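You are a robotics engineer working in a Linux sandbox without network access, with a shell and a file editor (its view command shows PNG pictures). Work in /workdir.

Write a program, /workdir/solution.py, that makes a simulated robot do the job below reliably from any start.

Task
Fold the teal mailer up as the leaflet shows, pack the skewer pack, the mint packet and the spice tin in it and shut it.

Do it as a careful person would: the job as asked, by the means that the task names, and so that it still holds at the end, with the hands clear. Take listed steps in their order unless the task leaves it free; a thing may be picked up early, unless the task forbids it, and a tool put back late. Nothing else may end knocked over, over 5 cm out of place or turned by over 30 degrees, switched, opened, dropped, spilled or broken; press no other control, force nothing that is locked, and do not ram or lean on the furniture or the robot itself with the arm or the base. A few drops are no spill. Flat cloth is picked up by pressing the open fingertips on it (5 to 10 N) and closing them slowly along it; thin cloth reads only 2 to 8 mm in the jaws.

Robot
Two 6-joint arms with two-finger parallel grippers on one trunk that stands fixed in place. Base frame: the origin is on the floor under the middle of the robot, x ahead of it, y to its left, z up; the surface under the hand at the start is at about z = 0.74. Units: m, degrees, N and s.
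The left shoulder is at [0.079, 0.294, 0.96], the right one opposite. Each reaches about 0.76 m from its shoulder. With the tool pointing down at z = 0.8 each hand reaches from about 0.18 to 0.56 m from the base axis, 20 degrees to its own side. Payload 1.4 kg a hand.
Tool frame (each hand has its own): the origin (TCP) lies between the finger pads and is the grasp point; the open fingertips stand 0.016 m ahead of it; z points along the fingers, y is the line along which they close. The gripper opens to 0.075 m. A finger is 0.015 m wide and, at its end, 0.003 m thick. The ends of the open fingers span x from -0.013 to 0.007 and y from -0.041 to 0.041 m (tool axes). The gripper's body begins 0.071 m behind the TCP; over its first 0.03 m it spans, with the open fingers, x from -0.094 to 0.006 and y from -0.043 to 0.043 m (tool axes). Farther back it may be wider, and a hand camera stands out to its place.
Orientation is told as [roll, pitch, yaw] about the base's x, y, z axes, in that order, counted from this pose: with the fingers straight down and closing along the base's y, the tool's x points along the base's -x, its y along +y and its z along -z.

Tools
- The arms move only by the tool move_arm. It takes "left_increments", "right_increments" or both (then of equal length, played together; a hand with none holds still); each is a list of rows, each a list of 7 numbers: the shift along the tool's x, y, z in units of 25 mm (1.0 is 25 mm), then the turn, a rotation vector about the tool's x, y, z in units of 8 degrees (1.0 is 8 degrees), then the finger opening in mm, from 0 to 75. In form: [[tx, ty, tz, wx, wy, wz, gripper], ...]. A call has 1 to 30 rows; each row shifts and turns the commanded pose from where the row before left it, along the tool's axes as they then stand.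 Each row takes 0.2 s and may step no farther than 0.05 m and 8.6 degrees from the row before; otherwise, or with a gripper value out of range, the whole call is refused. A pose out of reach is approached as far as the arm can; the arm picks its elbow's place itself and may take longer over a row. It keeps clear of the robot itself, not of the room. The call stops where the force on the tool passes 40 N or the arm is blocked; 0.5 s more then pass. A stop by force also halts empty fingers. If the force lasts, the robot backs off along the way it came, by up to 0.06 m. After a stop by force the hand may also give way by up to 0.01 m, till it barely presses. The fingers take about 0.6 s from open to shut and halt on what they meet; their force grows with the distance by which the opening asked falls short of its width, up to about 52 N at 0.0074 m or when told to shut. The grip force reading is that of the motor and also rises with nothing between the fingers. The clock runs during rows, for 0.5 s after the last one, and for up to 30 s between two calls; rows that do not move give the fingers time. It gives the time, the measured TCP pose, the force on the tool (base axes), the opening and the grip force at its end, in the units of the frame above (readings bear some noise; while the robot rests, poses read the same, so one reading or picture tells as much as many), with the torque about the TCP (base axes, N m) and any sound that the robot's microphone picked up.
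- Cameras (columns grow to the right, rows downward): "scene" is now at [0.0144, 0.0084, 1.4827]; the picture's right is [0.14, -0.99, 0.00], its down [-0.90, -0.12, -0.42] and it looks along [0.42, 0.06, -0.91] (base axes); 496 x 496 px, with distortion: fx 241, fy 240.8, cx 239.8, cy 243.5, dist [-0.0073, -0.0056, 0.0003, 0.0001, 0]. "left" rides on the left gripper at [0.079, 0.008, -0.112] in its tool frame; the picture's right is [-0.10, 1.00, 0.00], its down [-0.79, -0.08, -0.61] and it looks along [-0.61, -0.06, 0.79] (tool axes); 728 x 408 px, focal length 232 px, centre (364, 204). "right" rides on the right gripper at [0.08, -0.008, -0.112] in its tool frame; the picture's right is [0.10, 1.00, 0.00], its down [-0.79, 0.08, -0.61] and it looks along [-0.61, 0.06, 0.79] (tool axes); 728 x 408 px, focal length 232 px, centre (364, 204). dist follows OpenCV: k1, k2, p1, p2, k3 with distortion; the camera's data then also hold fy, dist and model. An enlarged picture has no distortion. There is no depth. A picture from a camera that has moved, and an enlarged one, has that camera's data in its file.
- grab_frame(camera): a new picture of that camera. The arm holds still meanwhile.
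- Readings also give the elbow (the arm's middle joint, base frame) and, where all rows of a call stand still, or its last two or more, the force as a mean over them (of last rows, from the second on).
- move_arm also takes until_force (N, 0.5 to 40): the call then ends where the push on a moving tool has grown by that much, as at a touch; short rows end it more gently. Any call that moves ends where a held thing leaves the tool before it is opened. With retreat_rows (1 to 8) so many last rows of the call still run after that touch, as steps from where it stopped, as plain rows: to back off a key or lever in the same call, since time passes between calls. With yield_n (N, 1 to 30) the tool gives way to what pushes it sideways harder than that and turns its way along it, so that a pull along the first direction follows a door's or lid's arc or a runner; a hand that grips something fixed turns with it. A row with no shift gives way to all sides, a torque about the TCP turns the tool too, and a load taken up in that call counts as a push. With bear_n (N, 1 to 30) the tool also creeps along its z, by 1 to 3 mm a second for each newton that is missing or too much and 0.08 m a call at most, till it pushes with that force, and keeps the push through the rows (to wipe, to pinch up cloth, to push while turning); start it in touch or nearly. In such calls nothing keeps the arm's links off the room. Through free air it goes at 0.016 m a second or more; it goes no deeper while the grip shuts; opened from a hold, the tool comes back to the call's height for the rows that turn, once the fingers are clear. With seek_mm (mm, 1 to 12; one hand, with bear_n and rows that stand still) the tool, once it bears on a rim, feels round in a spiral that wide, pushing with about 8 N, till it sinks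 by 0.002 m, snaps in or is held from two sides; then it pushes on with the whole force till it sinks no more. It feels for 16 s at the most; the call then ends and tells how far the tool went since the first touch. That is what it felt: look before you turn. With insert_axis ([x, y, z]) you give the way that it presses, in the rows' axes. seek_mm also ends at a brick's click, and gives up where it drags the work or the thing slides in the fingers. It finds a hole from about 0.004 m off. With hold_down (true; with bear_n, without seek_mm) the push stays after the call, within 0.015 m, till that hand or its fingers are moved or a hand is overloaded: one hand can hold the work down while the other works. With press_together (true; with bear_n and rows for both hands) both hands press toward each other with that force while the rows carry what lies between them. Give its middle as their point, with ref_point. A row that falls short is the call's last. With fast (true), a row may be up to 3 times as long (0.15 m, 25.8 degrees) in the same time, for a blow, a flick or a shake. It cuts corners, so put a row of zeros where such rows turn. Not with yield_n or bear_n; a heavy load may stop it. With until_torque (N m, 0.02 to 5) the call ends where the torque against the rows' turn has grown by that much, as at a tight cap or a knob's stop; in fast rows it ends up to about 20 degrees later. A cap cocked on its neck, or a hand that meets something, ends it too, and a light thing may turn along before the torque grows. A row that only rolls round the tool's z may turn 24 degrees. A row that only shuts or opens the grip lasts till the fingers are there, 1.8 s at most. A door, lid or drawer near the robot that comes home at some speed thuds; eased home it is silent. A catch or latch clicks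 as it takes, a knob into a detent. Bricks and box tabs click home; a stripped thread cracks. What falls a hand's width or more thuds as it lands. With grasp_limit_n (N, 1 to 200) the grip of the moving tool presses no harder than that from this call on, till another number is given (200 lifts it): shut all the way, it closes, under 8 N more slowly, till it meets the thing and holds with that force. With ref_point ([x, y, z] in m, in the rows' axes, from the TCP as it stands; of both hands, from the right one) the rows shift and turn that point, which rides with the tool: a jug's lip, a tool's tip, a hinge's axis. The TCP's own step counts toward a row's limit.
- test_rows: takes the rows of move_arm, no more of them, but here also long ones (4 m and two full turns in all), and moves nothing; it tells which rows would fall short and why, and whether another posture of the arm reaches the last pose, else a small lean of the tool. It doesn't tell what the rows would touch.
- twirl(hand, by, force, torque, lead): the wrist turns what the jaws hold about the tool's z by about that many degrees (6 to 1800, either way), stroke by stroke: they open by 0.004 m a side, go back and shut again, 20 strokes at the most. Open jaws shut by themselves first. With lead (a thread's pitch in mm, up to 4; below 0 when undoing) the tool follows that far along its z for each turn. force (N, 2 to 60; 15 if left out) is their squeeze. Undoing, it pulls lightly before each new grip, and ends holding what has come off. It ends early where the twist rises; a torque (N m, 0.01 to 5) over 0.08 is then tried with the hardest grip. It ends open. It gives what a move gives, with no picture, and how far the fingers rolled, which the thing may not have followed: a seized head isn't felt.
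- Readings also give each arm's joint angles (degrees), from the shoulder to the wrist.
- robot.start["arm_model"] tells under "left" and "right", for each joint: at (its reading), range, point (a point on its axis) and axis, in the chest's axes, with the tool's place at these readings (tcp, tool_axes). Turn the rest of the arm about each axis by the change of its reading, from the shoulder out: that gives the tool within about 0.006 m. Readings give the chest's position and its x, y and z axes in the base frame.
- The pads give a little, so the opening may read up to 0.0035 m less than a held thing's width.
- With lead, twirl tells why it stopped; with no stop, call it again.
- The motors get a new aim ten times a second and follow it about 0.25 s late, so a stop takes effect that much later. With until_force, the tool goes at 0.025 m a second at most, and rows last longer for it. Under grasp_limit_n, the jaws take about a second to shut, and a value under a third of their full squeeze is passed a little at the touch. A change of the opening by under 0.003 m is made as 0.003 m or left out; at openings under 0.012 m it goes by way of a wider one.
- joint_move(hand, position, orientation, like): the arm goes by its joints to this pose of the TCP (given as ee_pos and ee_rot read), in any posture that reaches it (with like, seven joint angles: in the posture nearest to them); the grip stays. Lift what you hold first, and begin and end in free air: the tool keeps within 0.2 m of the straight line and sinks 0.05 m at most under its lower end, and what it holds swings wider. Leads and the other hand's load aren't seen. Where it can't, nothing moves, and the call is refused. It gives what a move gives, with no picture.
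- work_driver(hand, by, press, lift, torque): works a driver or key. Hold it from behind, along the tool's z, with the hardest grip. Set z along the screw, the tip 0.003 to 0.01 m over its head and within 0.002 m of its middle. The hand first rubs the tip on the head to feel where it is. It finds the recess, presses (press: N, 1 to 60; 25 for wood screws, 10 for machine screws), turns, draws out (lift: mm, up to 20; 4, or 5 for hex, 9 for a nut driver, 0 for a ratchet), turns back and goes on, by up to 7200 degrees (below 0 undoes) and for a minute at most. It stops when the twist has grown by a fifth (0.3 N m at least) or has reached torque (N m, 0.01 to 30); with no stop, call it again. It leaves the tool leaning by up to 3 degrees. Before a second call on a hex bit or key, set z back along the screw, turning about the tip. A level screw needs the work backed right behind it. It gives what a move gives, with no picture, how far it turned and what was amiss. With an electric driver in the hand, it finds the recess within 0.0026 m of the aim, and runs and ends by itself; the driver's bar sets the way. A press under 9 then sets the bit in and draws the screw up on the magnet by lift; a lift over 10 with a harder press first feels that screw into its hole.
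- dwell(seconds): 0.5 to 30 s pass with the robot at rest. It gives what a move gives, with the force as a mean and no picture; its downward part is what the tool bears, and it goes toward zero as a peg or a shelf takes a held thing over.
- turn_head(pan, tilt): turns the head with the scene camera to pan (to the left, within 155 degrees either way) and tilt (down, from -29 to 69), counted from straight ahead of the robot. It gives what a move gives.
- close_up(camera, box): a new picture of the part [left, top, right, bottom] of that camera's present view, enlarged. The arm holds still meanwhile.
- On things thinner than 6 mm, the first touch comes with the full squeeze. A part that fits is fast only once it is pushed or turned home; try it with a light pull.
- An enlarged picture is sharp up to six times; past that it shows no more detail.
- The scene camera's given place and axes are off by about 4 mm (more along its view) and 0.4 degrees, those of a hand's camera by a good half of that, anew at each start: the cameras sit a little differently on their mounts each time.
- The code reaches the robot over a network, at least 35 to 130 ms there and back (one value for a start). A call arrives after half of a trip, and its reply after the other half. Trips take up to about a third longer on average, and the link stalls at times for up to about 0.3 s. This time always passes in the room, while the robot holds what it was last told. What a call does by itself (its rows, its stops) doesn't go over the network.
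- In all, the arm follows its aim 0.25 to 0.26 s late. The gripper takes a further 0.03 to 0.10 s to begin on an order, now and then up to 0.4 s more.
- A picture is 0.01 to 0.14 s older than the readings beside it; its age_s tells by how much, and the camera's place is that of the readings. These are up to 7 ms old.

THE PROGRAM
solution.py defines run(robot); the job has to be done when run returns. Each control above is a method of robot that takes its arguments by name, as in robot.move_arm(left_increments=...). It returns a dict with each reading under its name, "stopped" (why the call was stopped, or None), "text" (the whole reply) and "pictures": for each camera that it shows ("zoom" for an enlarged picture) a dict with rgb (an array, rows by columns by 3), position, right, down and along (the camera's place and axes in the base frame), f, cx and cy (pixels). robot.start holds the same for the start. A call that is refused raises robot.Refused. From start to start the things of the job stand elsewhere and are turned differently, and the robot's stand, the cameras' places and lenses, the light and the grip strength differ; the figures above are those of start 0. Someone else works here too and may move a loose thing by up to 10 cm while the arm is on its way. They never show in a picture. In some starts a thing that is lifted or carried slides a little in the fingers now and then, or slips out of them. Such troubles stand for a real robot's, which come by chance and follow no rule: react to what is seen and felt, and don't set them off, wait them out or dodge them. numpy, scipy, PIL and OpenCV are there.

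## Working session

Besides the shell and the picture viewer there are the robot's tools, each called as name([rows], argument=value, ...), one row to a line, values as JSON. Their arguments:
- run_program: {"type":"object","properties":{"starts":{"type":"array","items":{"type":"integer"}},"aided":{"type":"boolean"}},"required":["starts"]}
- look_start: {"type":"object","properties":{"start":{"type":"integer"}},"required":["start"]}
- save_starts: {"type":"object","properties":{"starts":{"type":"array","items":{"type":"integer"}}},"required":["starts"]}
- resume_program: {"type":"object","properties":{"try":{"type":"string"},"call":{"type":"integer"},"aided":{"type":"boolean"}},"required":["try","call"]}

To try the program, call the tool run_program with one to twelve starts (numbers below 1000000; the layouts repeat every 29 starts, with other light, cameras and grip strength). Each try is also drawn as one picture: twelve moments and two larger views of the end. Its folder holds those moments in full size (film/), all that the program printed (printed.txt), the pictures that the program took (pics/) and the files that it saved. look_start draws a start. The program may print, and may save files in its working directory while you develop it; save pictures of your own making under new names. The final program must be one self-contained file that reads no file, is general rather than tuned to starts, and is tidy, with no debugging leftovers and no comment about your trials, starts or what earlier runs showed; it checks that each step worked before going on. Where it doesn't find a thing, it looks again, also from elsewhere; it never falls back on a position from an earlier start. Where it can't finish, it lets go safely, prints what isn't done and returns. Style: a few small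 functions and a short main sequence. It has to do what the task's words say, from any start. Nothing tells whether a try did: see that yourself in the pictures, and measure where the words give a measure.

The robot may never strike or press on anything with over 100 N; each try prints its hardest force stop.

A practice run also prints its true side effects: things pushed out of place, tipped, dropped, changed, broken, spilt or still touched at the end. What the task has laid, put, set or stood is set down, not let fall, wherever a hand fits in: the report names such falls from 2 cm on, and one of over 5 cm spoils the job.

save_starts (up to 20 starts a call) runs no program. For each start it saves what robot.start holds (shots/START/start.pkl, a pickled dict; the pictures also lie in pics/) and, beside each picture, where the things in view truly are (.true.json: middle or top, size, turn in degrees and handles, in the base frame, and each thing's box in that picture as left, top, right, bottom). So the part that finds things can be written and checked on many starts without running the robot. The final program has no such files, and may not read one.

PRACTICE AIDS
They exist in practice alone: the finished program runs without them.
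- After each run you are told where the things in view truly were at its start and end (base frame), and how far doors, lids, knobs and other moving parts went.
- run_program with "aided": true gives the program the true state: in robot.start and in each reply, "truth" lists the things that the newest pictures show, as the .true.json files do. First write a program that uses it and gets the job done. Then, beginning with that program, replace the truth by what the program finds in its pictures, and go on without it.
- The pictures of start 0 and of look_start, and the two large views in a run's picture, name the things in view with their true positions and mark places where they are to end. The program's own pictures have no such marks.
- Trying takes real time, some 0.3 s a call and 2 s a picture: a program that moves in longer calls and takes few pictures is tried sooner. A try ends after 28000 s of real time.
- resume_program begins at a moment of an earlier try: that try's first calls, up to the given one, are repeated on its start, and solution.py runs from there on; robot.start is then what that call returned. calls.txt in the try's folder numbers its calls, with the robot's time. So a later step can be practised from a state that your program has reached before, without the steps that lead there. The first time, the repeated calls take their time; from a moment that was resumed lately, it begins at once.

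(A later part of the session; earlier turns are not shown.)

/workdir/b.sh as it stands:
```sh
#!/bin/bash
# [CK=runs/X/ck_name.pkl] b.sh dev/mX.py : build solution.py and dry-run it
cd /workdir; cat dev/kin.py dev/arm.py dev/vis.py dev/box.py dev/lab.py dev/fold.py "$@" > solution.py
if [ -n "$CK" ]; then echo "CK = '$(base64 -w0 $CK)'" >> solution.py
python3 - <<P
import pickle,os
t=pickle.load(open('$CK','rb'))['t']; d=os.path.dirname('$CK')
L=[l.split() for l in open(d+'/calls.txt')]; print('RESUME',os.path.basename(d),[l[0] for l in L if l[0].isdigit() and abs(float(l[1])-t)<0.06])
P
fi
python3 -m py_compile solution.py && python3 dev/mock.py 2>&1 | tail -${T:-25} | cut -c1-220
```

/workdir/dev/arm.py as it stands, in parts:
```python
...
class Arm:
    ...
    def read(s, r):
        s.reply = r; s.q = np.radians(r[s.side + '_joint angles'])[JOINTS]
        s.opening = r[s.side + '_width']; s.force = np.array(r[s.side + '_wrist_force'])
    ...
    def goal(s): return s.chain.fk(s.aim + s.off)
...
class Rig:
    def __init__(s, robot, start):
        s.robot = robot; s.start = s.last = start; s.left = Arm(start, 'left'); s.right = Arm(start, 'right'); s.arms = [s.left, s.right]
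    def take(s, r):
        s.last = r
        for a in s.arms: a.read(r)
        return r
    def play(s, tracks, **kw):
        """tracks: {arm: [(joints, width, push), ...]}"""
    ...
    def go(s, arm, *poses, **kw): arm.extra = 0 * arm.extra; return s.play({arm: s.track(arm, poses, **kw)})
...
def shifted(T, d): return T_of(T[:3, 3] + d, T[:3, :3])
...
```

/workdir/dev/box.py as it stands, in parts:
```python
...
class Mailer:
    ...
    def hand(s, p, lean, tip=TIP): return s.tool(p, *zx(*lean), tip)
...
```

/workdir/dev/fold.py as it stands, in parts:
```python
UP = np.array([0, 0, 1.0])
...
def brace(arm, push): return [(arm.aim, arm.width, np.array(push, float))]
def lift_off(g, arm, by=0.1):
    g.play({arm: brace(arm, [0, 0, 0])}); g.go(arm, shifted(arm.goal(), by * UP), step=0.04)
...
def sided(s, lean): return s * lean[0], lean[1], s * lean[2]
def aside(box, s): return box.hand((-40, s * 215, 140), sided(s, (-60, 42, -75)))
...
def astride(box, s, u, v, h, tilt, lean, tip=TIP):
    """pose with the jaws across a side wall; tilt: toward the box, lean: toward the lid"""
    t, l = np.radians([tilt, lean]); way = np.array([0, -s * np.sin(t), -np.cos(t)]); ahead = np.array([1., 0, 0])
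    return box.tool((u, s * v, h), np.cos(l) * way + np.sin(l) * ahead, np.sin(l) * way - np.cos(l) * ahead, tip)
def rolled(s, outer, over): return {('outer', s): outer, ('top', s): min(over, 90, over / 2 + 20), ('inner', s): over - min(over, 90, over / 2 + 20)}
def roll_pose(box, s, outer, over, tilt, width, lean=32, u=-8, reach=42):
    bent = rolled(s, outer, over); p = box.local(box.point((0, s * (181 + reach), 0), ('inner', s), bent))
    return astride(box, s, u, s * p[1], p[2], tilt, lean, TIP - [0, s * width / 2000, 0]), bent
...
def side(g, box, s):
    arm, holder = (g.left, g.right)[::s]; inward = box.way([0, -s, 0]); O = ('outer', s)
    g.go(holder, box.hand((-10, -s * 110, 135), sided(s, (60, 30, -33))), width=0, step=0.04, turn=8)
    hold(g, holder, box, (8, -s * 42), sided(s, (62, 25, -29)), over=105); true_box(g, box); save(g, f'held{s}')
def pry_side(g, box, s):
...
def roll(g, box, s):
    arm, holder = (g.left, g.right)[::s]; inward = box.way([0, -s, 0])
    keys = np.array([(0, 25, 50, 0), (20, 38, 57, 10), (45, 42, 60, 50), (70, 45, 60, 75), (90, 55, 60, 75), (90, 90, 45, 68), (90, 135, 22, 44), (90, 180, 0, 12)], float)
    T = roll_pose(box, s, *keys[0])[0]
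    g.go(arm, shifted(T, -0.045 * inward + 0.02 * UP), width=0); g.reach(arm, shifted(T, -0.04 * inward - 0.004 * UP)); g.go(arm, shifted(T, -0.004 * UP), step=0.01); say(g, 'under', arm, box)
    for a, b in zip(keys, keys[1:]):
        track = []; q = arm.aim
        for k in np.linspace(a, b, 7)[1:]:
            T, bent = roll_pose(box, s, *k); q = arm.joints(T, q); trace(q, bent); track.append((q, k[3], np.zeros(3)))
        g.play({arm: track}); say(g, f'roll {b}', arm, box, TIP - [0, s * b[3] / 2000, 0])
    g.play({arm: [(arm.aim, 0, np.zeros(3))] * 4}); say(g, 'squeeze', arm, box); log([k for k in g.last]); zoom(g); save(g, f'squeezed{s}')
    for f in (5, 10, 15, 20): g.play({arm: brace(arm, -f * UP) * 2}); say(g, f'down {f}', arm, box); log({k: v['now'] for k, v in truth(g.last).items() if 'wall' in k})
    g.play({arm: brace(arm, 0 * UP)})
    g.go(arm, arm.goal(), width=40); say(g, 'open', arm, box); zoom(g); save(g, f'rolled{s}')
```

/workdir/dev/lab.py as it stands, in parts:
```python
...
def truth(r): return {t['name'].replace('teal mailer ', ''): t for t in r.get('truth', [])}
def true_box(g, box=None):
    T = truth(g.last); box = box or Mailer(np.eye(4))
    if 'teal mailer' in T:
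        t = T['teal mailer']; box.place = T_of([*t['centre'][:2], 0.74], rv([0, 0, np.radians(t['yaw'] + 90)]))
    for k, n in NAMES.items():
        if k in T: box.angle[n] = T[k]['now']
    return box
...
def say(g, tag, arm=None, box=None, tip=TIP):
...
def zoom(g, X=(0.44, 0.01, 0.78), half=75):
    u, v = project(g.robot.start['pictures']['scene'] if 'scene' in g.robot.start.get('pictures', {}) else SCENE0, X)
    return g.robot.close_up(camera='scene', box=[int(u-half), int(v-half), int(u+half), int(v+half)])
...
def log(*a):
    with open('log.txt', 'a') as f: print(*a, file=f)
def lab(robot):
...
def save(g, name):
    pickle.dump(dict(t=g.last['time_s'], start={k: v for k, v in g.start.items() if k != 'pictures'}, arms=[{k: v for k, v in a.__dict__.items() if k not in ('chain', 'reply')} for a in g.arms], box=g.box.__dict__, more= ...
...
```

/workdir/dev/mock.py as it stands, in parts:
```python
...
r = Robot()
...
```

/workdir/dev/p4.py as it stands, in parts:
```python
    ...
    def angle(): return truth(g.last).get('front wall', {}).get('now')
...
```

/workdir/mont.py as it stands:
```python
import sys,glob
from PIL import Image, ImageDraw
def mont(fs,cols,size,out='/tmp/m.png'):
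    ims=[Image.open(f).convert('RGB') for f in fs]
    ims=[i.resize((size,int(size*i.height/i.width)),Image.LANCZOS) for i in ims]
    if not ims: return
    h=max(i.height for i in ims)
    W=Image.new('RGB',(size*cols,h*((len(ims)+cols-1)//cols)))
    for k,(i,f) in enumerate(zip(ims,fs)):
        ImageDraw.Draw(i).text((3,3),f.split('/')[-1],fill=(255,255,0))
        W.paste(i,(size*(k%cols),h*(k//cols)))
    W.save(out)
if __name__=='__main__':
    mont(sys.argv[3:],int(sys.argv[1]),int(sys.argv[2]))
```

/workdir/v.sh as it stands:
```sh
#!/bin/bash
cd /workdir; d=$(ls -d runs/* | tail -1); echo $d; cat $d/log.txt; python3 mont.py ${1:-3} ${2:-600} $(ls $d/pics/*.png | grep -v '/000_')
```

resume_program(try="053_start0", call=262, aided=true)

```text
start 0: the program ran to its end; ended at 409 s after 26 calls; force stops 0; side effects: kit box is still touched; kit box left inner is still touched; picture: runs/054_start0/film.png
truly, at the start (base frame, m): teal mailer middle [0.424, 0.016, 0.741], turned -90.0 degrees; skewer pack middle [0.3, -0.295, 0.748], turned -112.0 degrees; teal mailer inside top [0.428, 0.016, 0.743], turned -90.0 degrees; mint packet middle [0.284, 0.262, 0.748], turned -157.0 degrees; spice tin middle [0.228, 0.411, 0.748], turned -64.0 degrees; teal mailer left front ear middle [0.329, 0.144, 0.741], turned to -0.0 degrees (shut 90.0, open 0.0); teal mailer front wall middle [0.327, 0.017, 0.741], turned to 0.0 degrees (shut 90.0, open 0.0); teal mailer right front ear middle [0.327, -0.111, 0.741], turned to -0.0 degrees (shut 90.0, open 0.0); teal mailer left wall top middle [0.425, 0.194, 0.741], turned to 0.0 degrees (shut 90.0, open 0.0); teal mailer left inner wall middle [0.425, 0.232, 0.741], turned to 0.0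 degrees (shut 90.0, open 0.0); teal mailer left outer wall middle [0.425, 0.155, 0.741], turned to 0.0 degrees (shut 90.0, open 0.0); teal mailer right outer wall middle [0.423, -0.123, 0.741], turned to 0.0 degrees (shut 90.0, open 0.0); teal mailer right wall top middle [0.423, -0.162, 0.741], turned to 0.0 degrees (shut 90.0, open 0.0); teal mailer left back ear middle [0.52, 0.143, 0.741], turned to 0.0 degrees (shut 90.0, open 0.0); teal mailer right inner wall middle [0.422, -0.2, 0.741], turned to 0.0 degrees (shut 90.0, open 0.0); teal mailer right back ear middle [0.519, -0.112, 0.741], turned to 0.0 degrees (shut 90.0, open 0.0)
truly, at the end (base frame, m): teal mailer middle [0.434, -0.002, 0.741], turned -87.0 degrees; skewer pack middle [0.289, -0.294, 0.748], turned -104.0 degrees; teal mailer inside top [0.438, -0.002, 0.743], turned -87.0 degrees; mint packet middle [0.284, 0.262, 0.748], turned -157.0 degrees; spice tin middle [0.228, 0.411, 0.748], turned -64.0 degrees; teal mailer left inner wall middle [0.429, 0.079, 0.787], turned to 94.2 degrees (shut 90.0, open 0.0); teal mailer left outer wall middle [0.428, 0.102, 0.777], turned to 88.1 degrees (shut 90.0, open 0.0); teal mailer left front ear middle [0.39, 0.096, 0.779], turned to 89.2 degrees (shut 90.0, open 0.0); teal mailer left back ear middle [0.466, 0.1, 0.778], turned to 89.4 degrees (shut 90.0, open 0.0); teal mailer right back ear middle [0.476, -0.097, 0.778], turned to 95.9 degrees (shut 90.0, open 0.0); teal mailer right front ear middle [0.401, -0.104, 0.779], turned to 89.5 degrees (shut 90.0, open 0.0); teal mailer back wall middle [0.499, 0.001, 0.777], turned to 84.2 degrees (shut 90.0, open 0.0); teal mailer front wall middle [0.368, -0.006, 0.776], turned to 82.9 degrees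 (shut 90.0, open 0.0); teal mailer right outer wall middle [0.441, -0.141, 0.742], turned to 0.1 degrees (shut 90.0, open 0.0); teal mailer left lid wing middle [0.497, 0.12, 0.873], turned to 12.5 degrees (shut 90.0, open 0.0); teal mailer right wall top middle [0.443, -0.18, 0.742], turned to -0.1 degrees (shut 90.0, open 0.0)
truly, parts that move: teal mailer left front ear turns from 90 (shut) to 0 (open) degrees: -0 at the start, -0 to 97.1 on the way, 89.2 at the end; teal mailer front wall turns from 90 (shut) to 0 (open) degrees: 0 at the start, 0 to 92.2 on the way, 82.9 at the end; teal mailer right front ear turns from 90 (shut) to 0 (open) degrees: -0 at the start, -0 to 89.6 on the way, 89.5 at the end; teal mailer left wall top turns from 90 (shut) to 0 (open) degrees: 0 at the start, 0 to 72.1 on the way, 54.8 at the end; teal mailer left inner wall turns from 90 (shut) to 0 (open) degrees: 0 at the start, 0 to 112.9 on the way, 94.2 at the end; teal mailer left outer wall turns from 90 (shut) to 0 (open) degrees: 0 at the start, 0 to 91.3 on the way, 88.1 at the end; teal mailer right outer wall turns from 90 (shut) to 0 (open) degrees: 0 at the start, 0 to 0.1 on the way, 0.1 at the end; teal mailer right wall top turns from 90 (shut) to 0 (open) degrees: 0 at the start, -0.1 to 0 on the way, -0.1 at the end
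```

```bash
cd /workdir && ./v.sh 2 700 | tail -24 | cut -c1-420
```

```text
runs/054_start0
384 under front=81 back=86 lFE=92 lT=25 lI=5 rFE=90 rBE=96 x=434 y=-2 yaw=3 | p-9,220,15 e-1,1,-2 r0,0,0 F0,3,4 
386 roll [20. 38. 57. 10.] lBE=84 lO=12 lT=37 lI=9 | p-5,201,63 e3,4,-3 r1,0,1 F4,3,-4 w9.2 
388 roll [45. 42. 60. 50.] lO=35 lT=45 lI=12 lW=12 | p-5,161,99 e3,3,-2 r1,0,1 F1,4,4 
390 roll [70. 45. 60. 75.] back=85 lBE=85 lO=63 lT=48 lI=13 | p-6,109,116 e2,1,2 r0,0,0 F-4,4,5 w74.6 
392 roll [90. 55. 60. 75.] back=84 lBE=93 lO=90 lT=46 lI=12 | p-3,69,105 e5,4,2 r0,-1,1 F-6,6,6 
394 roll [90. 90. 45. 68.] lFE=97 lBE=102 lO=91 lT=70 lI=14 | p3,58,84 e11,4,7 r0,-2,1 F0,2,0 w68.4 
396 roll [ 90. 135.  22.  44.] front=82 lFE=96 lBE=98 lT=72 lI=57 | p5,68,52 e13,3,8 r0,-3,1 F-5,6,5 
STOP stopped in row 6 (left hand): the held thing left the tool; the commanded pose is now the  [] [(array([ 32.8,  33. , 112.5,  10. , 110.3,  32.9]), array([ 33.5,  33. , 113.1,  11.8, 108.4,  33.4]), array([ 0.1, -0.6,  0. ]), array([425.8, 101. , 790.1]))]
402 roll [ 90. 180.   0.  12.] lFE=90 lBE=90 lO=90 lT=67 lI=109 | p7,97,37 e15,2,7 r0,-3,1 F2,2,3 
403 squeeze front=83 lI=113 | p6,104,37 e14,4,6 r0,-3,1 F1,4,6 w8.6 
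['stopped', 'text', 'time_s', 'left_ee_pos', 'left_ee_rot', 'left_wrist_force', 'left_mean force', 'left_wrist_torque', 'left_width', 'left_gripper_force', 'left_joint angles', 'left_elbow', 'right_ee_pos', 'right_ee_rot', 'right_wrist_force', 'right_mean force', 'right_wrist_torque', 'right_width', 'right_gripper_force', 'right_joint angles', 'right_elbow', "left joints allow a turn about the tool's z of", 'chest po
404 down 5  | p6,105,37 e14,4,6 r1,-3,1 F2,4,9 w8.6 
{'left inner wall': 112.8, 'left outer wall': 90.3, 'left wall top': 67.2, 'back wall': 84.2, 'front wall': 82.8, 'right outer wall': 0.1}
405 down 10  | p5,105,36 e13,4,6 r1,-2,1 F3,2,14 w8.6 
{'left inner wall': 112.8, 'left outer wall': 90.3, 'left wall top': 67.1, 'back wall': 84.2, 'front wall': 82.8, 'right outer wall': 0.1}
406 down 15  | p4,107,36 e12,6,5 r1,-2,1 F4,2,18 w8.6 
{'left inner wall': 112.8, 'left outer wall': 90.3, 'left wall top': 67.1, 'back wall': 84.2, 'front wall': 82.8, 'right outer wall': 0.1}
407 down 20  | p2,109,33 e10,9,3 r2,-2,1 F1,4,23 w8.6 
{'left inner wall': 112.9, 'left outer wall': 90.3, 'left wall top': 67.1, 'back wall': 84.2, 'front wall': 82.8, 'right outer wall': 0.1}
409 open lFE=89 lBE=89 lO=88 lT=55 lI=94 | p-1,94,35 e7,-7,5 r-1,-2,0 F2,0,3 
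```

View /tmp/m.png

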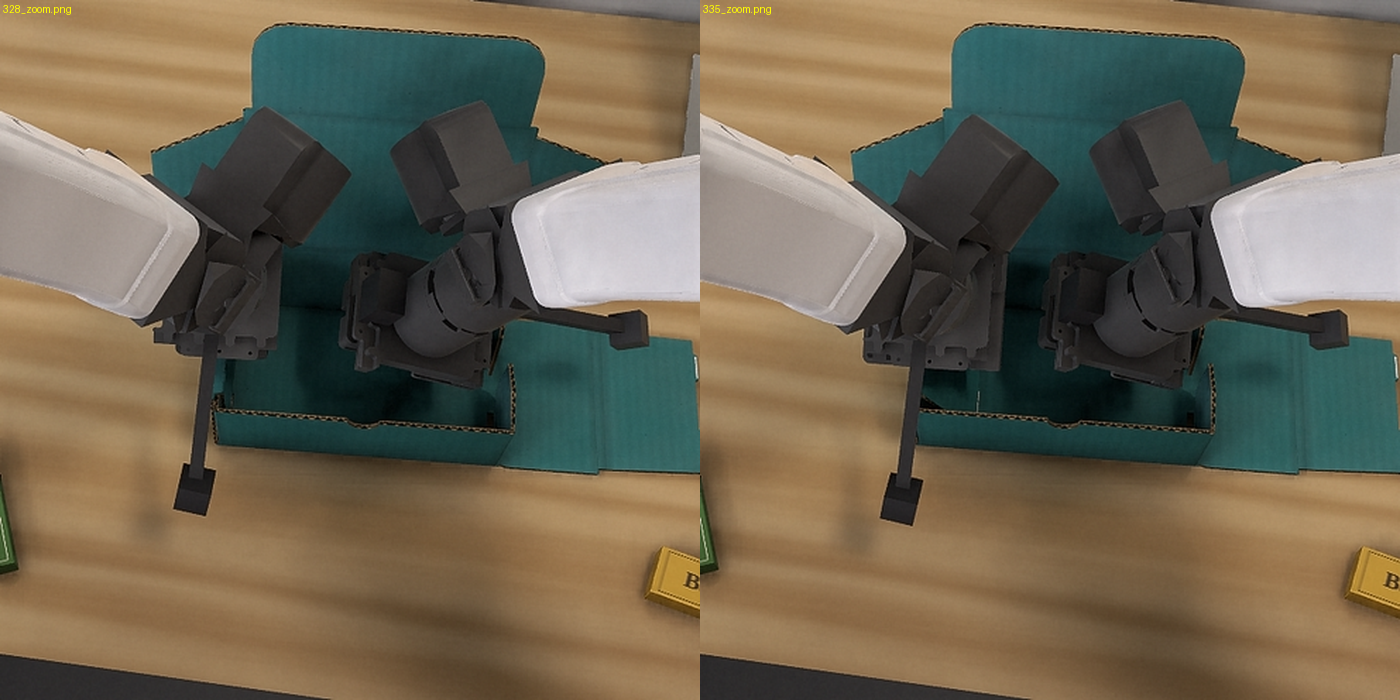

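```bash
cd /workdir && cat > dev/m1.py <<'E'
def run(robot):
    g, L, R, box = lab(robot); s = 1; arm = L
    walls = lambda: log({k[:10]: v['now'] for k, v in truth(g.last).items() if 'wall' in k and 'right' not in k})
    g.go(arm, arm.goal(), width=13); say(g, 'loose', arm, box)
    g.go(arm, astride(box, s, 8, 100, 34, 0, 42), step=0.008, turn=3); say(g, 'lean', arm, box)
    for h in (28, 22, 16, 10):
        g.go(arm, astride(box, s, 8, 100, h, 0, 42), step=0.004, push=-3 * UP); say(g, f'h {h}', arm, box); walls()
    zoom(g)
    for f in (8, 14, 20): g.play({arm: brace(arm, -f * UP) * 2}); say(g, f'down {f}', arm, box); walls()
    g.play({arm: [(arm.aim, 0, -20 * UP)] * 4}); say(g, 'squeeze', arm, box); walls()
    g.play({arm: [(arm.aim, 40, -20 * UP)] * 4}); say(g, 'open', arm, box); walls()
    g.play({arm: brace(arm, 0 * UP)}); say(g, 'off', arm, box); walls()
    g.go(arm, shifted(arm.goal(), 0.09 * UP)); say(g, 'up', arm, box); zoom(g); save(g, 'locked1')
E
CK=runs/054_start0/ck_squeezed1.pkl ./b.sh dev/m1.py | grep -v 'hit l[IOTF]'
```

```text
RESUME 054_start0 ['280']
mock ok 15 s
```

resume_program(try="054_start0", call=280, aided=true)

```text
start 0: the program ran to its end; ended at 418 s after 15 calls; force stops 0; side effects: kit box is still touched; picture: runs/055_start0/film.png
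truly, at the start (base frame, m): teal mailer middle [0.424, 0.016, 0.741], turned -90.0 degrees; skewer pack middle [0.3, -0.295, 0.748], turned -112.0 degrees; teal mailer inside top [0.428, 0.016, 0.743], turned -90.0 degrees; mint packet middle [0.284, 0.262, 0.748], turned -157.0 degrees; spice tin middle [0.228, 0.411, 0.748], turned -64.0 degrees; teal mailer left front ear middle [0.329, 0.144, 0.741], turned to -0.0 degrees (shut 90.0, open 0.0); teal mailer front wall middle [0.327, 0.017, 0.741], turned to 0.0 degrees (shut 90.0, open 0.0); teal mailer right front ear middle [0.327, -0.111, 0.741], turned to -0.0 degrees (shut 90.0, open 0.0); teal mailer left wall top middle [0.425, 0.194, 0.741], turned to 0.0 degrees (shut 90.0, open 0.0); teal mailer left inner wall middle [0.425, 0.232, 0.741], turned to 0.0 degrees (shut 90.0, open 0.0); teal mailer left outer wall middle [0.425, 0.155, 0.741], turned to 0.0 degrees (shut 90.0, open 0.0); teal mailer right outer wall middle [0.423, -0.123, 0.741], turned to 0.0 degrees (shut 90.0, open 0.0); teal mailer right wall top middle [0.423, -0.162, 0.741], turned to 0.0 degrees (shut 90.0, open 0.0); teal mailer left back ear middle [0.52, 0.143, 0.741], turned to 0.0 degrees (shut 90.0, open 0.0); teal mailer right inner wall middle [0.422, -0.2, 0.741], turned to 0.0 degrees (shut 90.0, open 0.0); teal mailer right back ear middle [0.519, -0.112, 0.741], turned to 0.0 degrees (shut 90.0, open 0.0)
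truly, at the end (base frame, m): teal mailer middle [0.434, -0.002, 0.741], turned -87.0 degrees; skewer pack middle [0.289, -0.294, 0.748], turned -104.0 degrees; teal mailer inside top [0.438, -0.002, 0.743], turned -87.0 degrees; mint packet middle [0.284, 0.262, 0.748], turned -157.0 degrees; spice tin middle [0.228, 0.411, 0.748], turned -64.0 degrees; teal mailer left wall top middle [0.429, 0.098, 0.813], turned to 85.6 degrees (shut 90.0, open 0.0); teal mailer right back ear middle [0.475, -0.097, 0.777], turned to 95.9 degrees (shut 90.0, open 0.0); teal mailer right front ear middle [0.404, -0.104, 0.777], turned to 89.5 degrees (shut 90.0, open 0.0); teal mailer left lid wing middle [0.49, 0.119, 0.873], turned to 12.5 degrees (shut 90.0, open 0.0); teal mailer back wall middle [0.497, 0.001, 0.777], turned to 87.5 degrees (shut 90.0, open 0.0); teal mailer left inner wall middle [0.429, 0.094, 0.778], turned to 93.8 degrees (shut 90.0, open 0.0); teal mailer left outer wall middle [0.429, 0.101, 0.777], turned to 89.6 degrees (shut 90.0, open 0.0); teal mailer left front ear middle [0.393, 0.096, 0.777], turned to 89.5 degrees (shut 90.0, open 0.0); teal mailer front wall middle [0.371, -0.006, 0.777], turned to 87.5 degrees (shut 90.0, open 0.0); teal mailer left back ear middle [0.464, 0.1, 0.777], turned to 89.5 degrees (shut 90.0, open 0.0); teal mailer right outer wall middle [0.441, -0.141, 0.742], turned to 0.1 degrees (shut 90.0, open 0.0)
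truly, parts that move: teal mailer left front ear turns from 90 (shut) to 0 (open) degrees: -0 at the start, -0 to 97.1 on the way, 89.5 at the end; teal mailer front wall turns from 90 (shut) to 0 (open) degrees: 0 at the start, 0 to 87.5 on the way, 87.5 at the end; teal mailer right front ear turns from 90 (shut) to 0 (open) degrees: -0 at the start, -0 to 89.5 on the way, 89.5 at the end; teal mailer left wall top turns from 90 (shut) to 0 (open) degrees: 0 at the start, 0 to 85.8 on the way, 85.6 at the end; teal mailer left inner wall turns from 90 (shut) to 0 (open) degrees: 0 at the start, 0 to 112.8 on the way, 93.8 at the end; teal mailer left outer wall turns from 90 (shut) to 0 (open) degrees: 0 at the start, 0 to 91.3 on the way, 89.6 at the end; teal mailer right outer wall turns from 90 (shut) to 0 (open) degrees: 0 at the start, 0 to 0.1 on the way, 0.1 at the end; teal mailer right wall top turns from 90 (shut) to 0 (open) degrees: 0 at the start, -0.1 to 0 on the way, -0.1 at the end
```

```bash
cd /workdir && ./v.sh 2 700 | tail -28 | cut -c1-220
```

```text
runs/055_start0
404 loose front=83 back=84 lFE=90 lBE=90 lO=90 lT=64 lI=110 lW=12 rFE=90 rBE=96 x=434 y=-2 yaw=3 | p5,102,36 e13,1,6 r0,-2,1 F3,3,4 
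405 lean lT=65 | p7,103,34 e-1,3,0 r1,0,1 F2,-2,0 
406 h 28 lT=66 lI=111 | p8,104,25 e0,4,-3 r1,0,0 F2,0,5 
{'left outer': 89.9, 'left inner': 110.8, 'left wall ': 66.3, 'back wall': 84.2, 'front wall': 82.8}
407 h 22 lT=67 lI=110 | p7,105,23 e-1,5,1 r1,0,1 F0,1,9 
{'left outer': 89.9, 'left inner': 109.9, 'left wall ': 67.1, 'back wall': 84.2, 'front wall': 82.8}
408 h 16 lT=69 lI=108 | p8,104,23 e0,4,7 r1,0,0 F-3,0,14 
{'left outer': 89.9, 'left inner': 107.9, 'left wall ': 69.1, 'back wall': 84.2, 'front wall': 82.9}
409 h 10  | p8,104,22 e0,4,12 r1,0,0 F-5,2,19 
{'left outer': 90.1, 'left inner': 107.9, 'left wall ': 69.1, 'back wall': 84.2, 'front wall': 83.0}
410 down 8  | p8,105,22 e0,5,12 r2,0,0 F-7,2,26 
{'left outer': 90.2, 'left inner': 107.9, 'left wall ': 69.1, 'back wall': 84.2, 'front wall': 83.0}
411 down 14  | p6,107,18 e-2,7,8 r2,1,0 F-5,2,28 
{'left outer': 90.2, 'left inner': 107.9, 'left wall ': 69.1, 'back wall': 84.2, 'front wall': 83.0}
412 down 20  | p3,110,16 e-5,10,6 r3,1,0 F-6,4,35 
{'left outer': 90.2, 'left inner': 107.8, 'left wall ': 69.1, 'back wall': 84.2, 'front wall': 83.0}
414 squeeze lT=71 lI=109 | p4,111,16 e-4,11,6 r3,1,0 F-6,7,36 w8.8 
{'left outer': 90.4, 'left inner': 108.8, 'left wall ': 71.3, 'back wall': 84.2, 'front wall': 83.1}
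SOUND 415.6 click, click
416 open front=84 back=85 lT=84 lI=95 | p5,99,15 e-3,-1,5 r1,0,0 F-4,-2,31 ['click, click']
{'left inner': 95.0, 'left outer': 89.6, 'left wall ': 84.4, 'back wall': 85.1, 'front wall': 83.8}
417 off lFE=89 lT=86 lI=94 | p11,92,22 e3,-8,12 r0,-2,0 F-3,-3,13 
{'left inner': 93.6, 'left outer': 89.5, 'left wall ': 85.8, 'back wall': 85.4, 'front wall': 84.2}
418 up front=88 back=88 lFE=90 | p13,98,103 e5,-2,3 r0,-2,0 F-1,0,-4 
```

View /tmp/m.png

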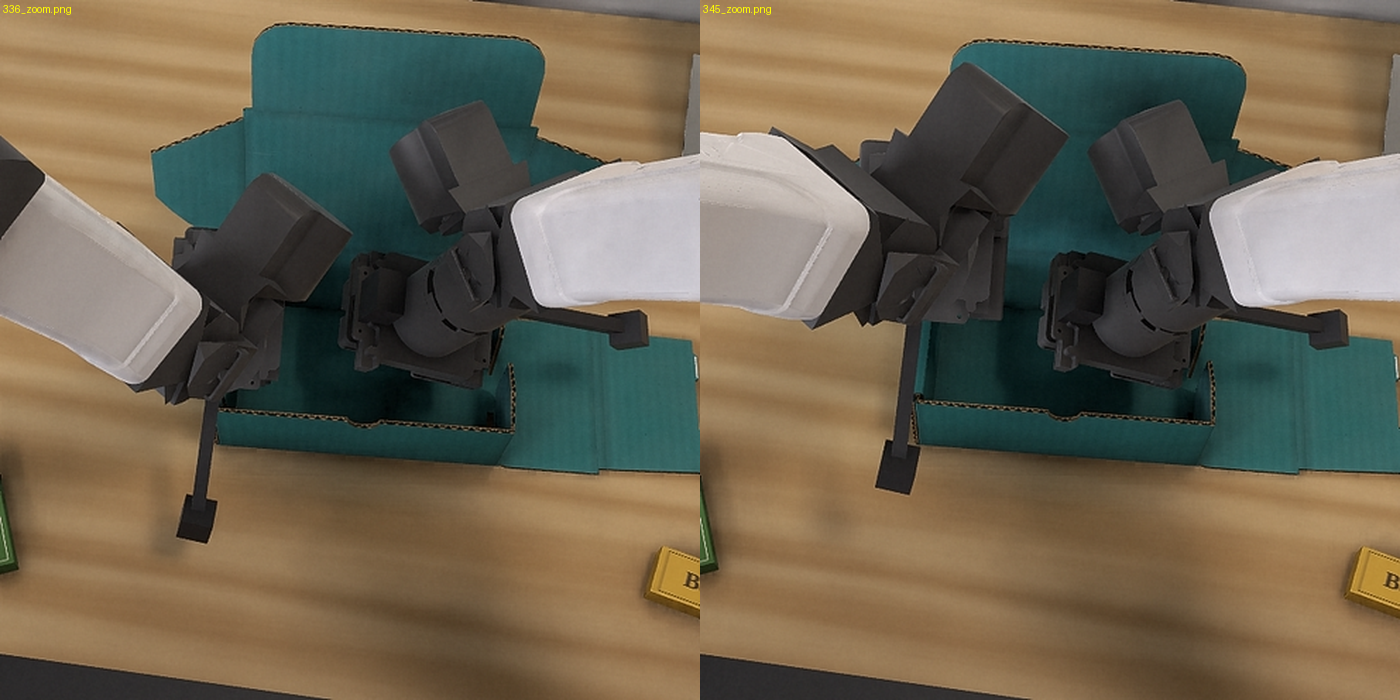

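```bash
cd /workdir
python3 - <<'E'
s=open('dev/arm.py').read()
s=s.replace("""        s.last = r
        for a in s.arms: a.read(r)
""","""        s.last = r; s.heard += ''.join(str(r[k]) for k in r if 'sound' in k or 'heard' in k)
        for a in s.arms: a.read(r)
""").replace("s.robot = robot; s.start","s.robot = robot; s.heard = ''; s.start")
open('dev/arm.py','w').write(s)
s=open('dev/fold.py').read()
s=s.replace("lean=32, u=-8, reach=42","lean=38, u=0, reach=42")
i=s.index("    g.play({arm: [(arm.aim, 0, np.zeros(3))] * 4}); say(g, 'squeeze'")
s=s[:i]+'''    g.heard = ''
    g.go(arm, astride(box, s, 4, 100, 20, 0, 41), step=0.004, push=-3 * UP); say(g, 'palm', arm, box)
    for force in (14, 20, 22):
        g.play({arm: [(arm.aim, w, -force * UP) for w in (12, 0, 0, 0, 14, 14, 14)]}); say(g, f'lock {force}', arm, box)
        if 'click' in g.heard: break
    g.play({arm: [(arm.aim, 36, 0 * UP)] * 2}); g.go(arm, shifted(arm.goal(), 0.075 * UP)); g.go(arm, aside(box, s), step=0.04, turn=8)
    lift_off(g, holder, 0.1); g.go(holder, box.hand((-10, -s * 110, 135), sided(s, (60, 30, -33))), aside(box, -s), step=0.04, turn=8)
    true_box(g, box); box.angle.update(rolled(s, 90, 180)); say(g, 'locked'); zoom(g); save(g, f'locked{s}')
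'''
open('dev/fold.py','w').write(s)
E
cat > dev/m1.py <<'E'
def run(robot):
    g, L, R, box = lab(robot); box.angle.update(rolled(1, 90, 180)); box.angle.update(front=87, back=87)
    g.go(L, aside(box, 1), step=0.04, turn=8)
    lift_off(g, R, 0.1); g.go(R, box.hand((-10, -110, 135), (60, 30, -33)), aside(box, -1), step=0.04, turn=8)
    side(g, box, -1); pry_side(g, box, -1); roll(g, box, -1)
E
CK=runs/055_start0/ck_locked1.pkl ./b.sh dev/m1.py | grep -v 'hit r[IOTF]'
```

```text
RESUME 055_start0 ['294', '295']
mock ok 74 s
```

```bash
cd /workdir && wc -l dev/*.py && cat dev/m1.py && cat b.sh v.sh
```

```text
    19 dev/an1.py
    11 dev/an10.py
     9 dev/an11.py
    15 dev/an2.py
    15 dev/an3.py
    41 dev/an4.py
    27 dev/an5.py
    14 dev/an6.py
    12 dev/an7.py
     7 dev/an8.py
    15 dev/an9.py
   115 dev/arm.py
    39 dev/box.py
    26 dev/e1.py
    36 dev/e10.py
    37 dev/e11.py
    18 dev/e12.py
    13 dev/e13.py
    14 dev/e2.py
    22 dev/e3.py
    31 dev/e4.py
    29 dev/e5.py
    19 dev/e6.py
    14 dev/e7.py
    26 dev/e8.py
    20 dev/e9.py
   179 dev/fold.py
    31 dev/geo.py
    56 dev/kin.py
    55 dev/lab.py
     5 dev/m1.py
    87 dev/mock.py
    24 dev/p1.py
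    11 dev/p2.py
     8 dev/p3.py
    12 dev/p4.py
    20 dev/p5.py
    63 dev/plan.py
    28 dev/top.py
    25 dev/vis.py
  1248 total
def run(robot):
    g, L, R, box = lab(robot); box.angle.update(rolled(1, 90, 180)); box.angle.update(front=87, back=87)
    g.go(L, aside(box, 1), step=0.04, turn=8)
    lift_off(g, R, 0.1); g.go(R, box.hand((-10, -110, 135), (60, 30, -33)), aside(box, -1), step=0.04, turn=8)
    side(g, box, -1); pry_side(g, box, -1); roll(g, box, -1)
#!/bin/bash
# [CK=runs/X/ck_name.pkl] b.sh dev/mX.py : build solution.py and dry-run it
cd /workdir; cat dev/kin.py dev/arm.py dev/vis.py dev/box.py dev/lab.py dev/fold.py "$@" > solution.py
if [ -n "$CK" ]; then echo "CK = '$(base64 -w0 $CK)'" >> solution.py
python3 - <<P
import pickle,os
t=pickle.load(open('$CK','rb'))['t']; d=os.path.dirname('$CK')
L=[l.split() for l in open(d+'/calls.txt')]; print('RESUME',os.path.basename(d),[l[0] for l in L if l[0].isdigit() and abs(float(l[1])-t)<0.06])
P
fi
python3 -m py_compile solution.py && python3 dev/mock.py 2>&1 | tail -${T:-25} | cut -c1-220
#!/bin/bash
cd /workdir; d=$(ls -d runs/* | tail -1); echo $d; cat $d/log.txt; python3 mont.py ${1:-3} ${2:-600} $(ls $d/pics/*.png | grep -v '/000_')
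```

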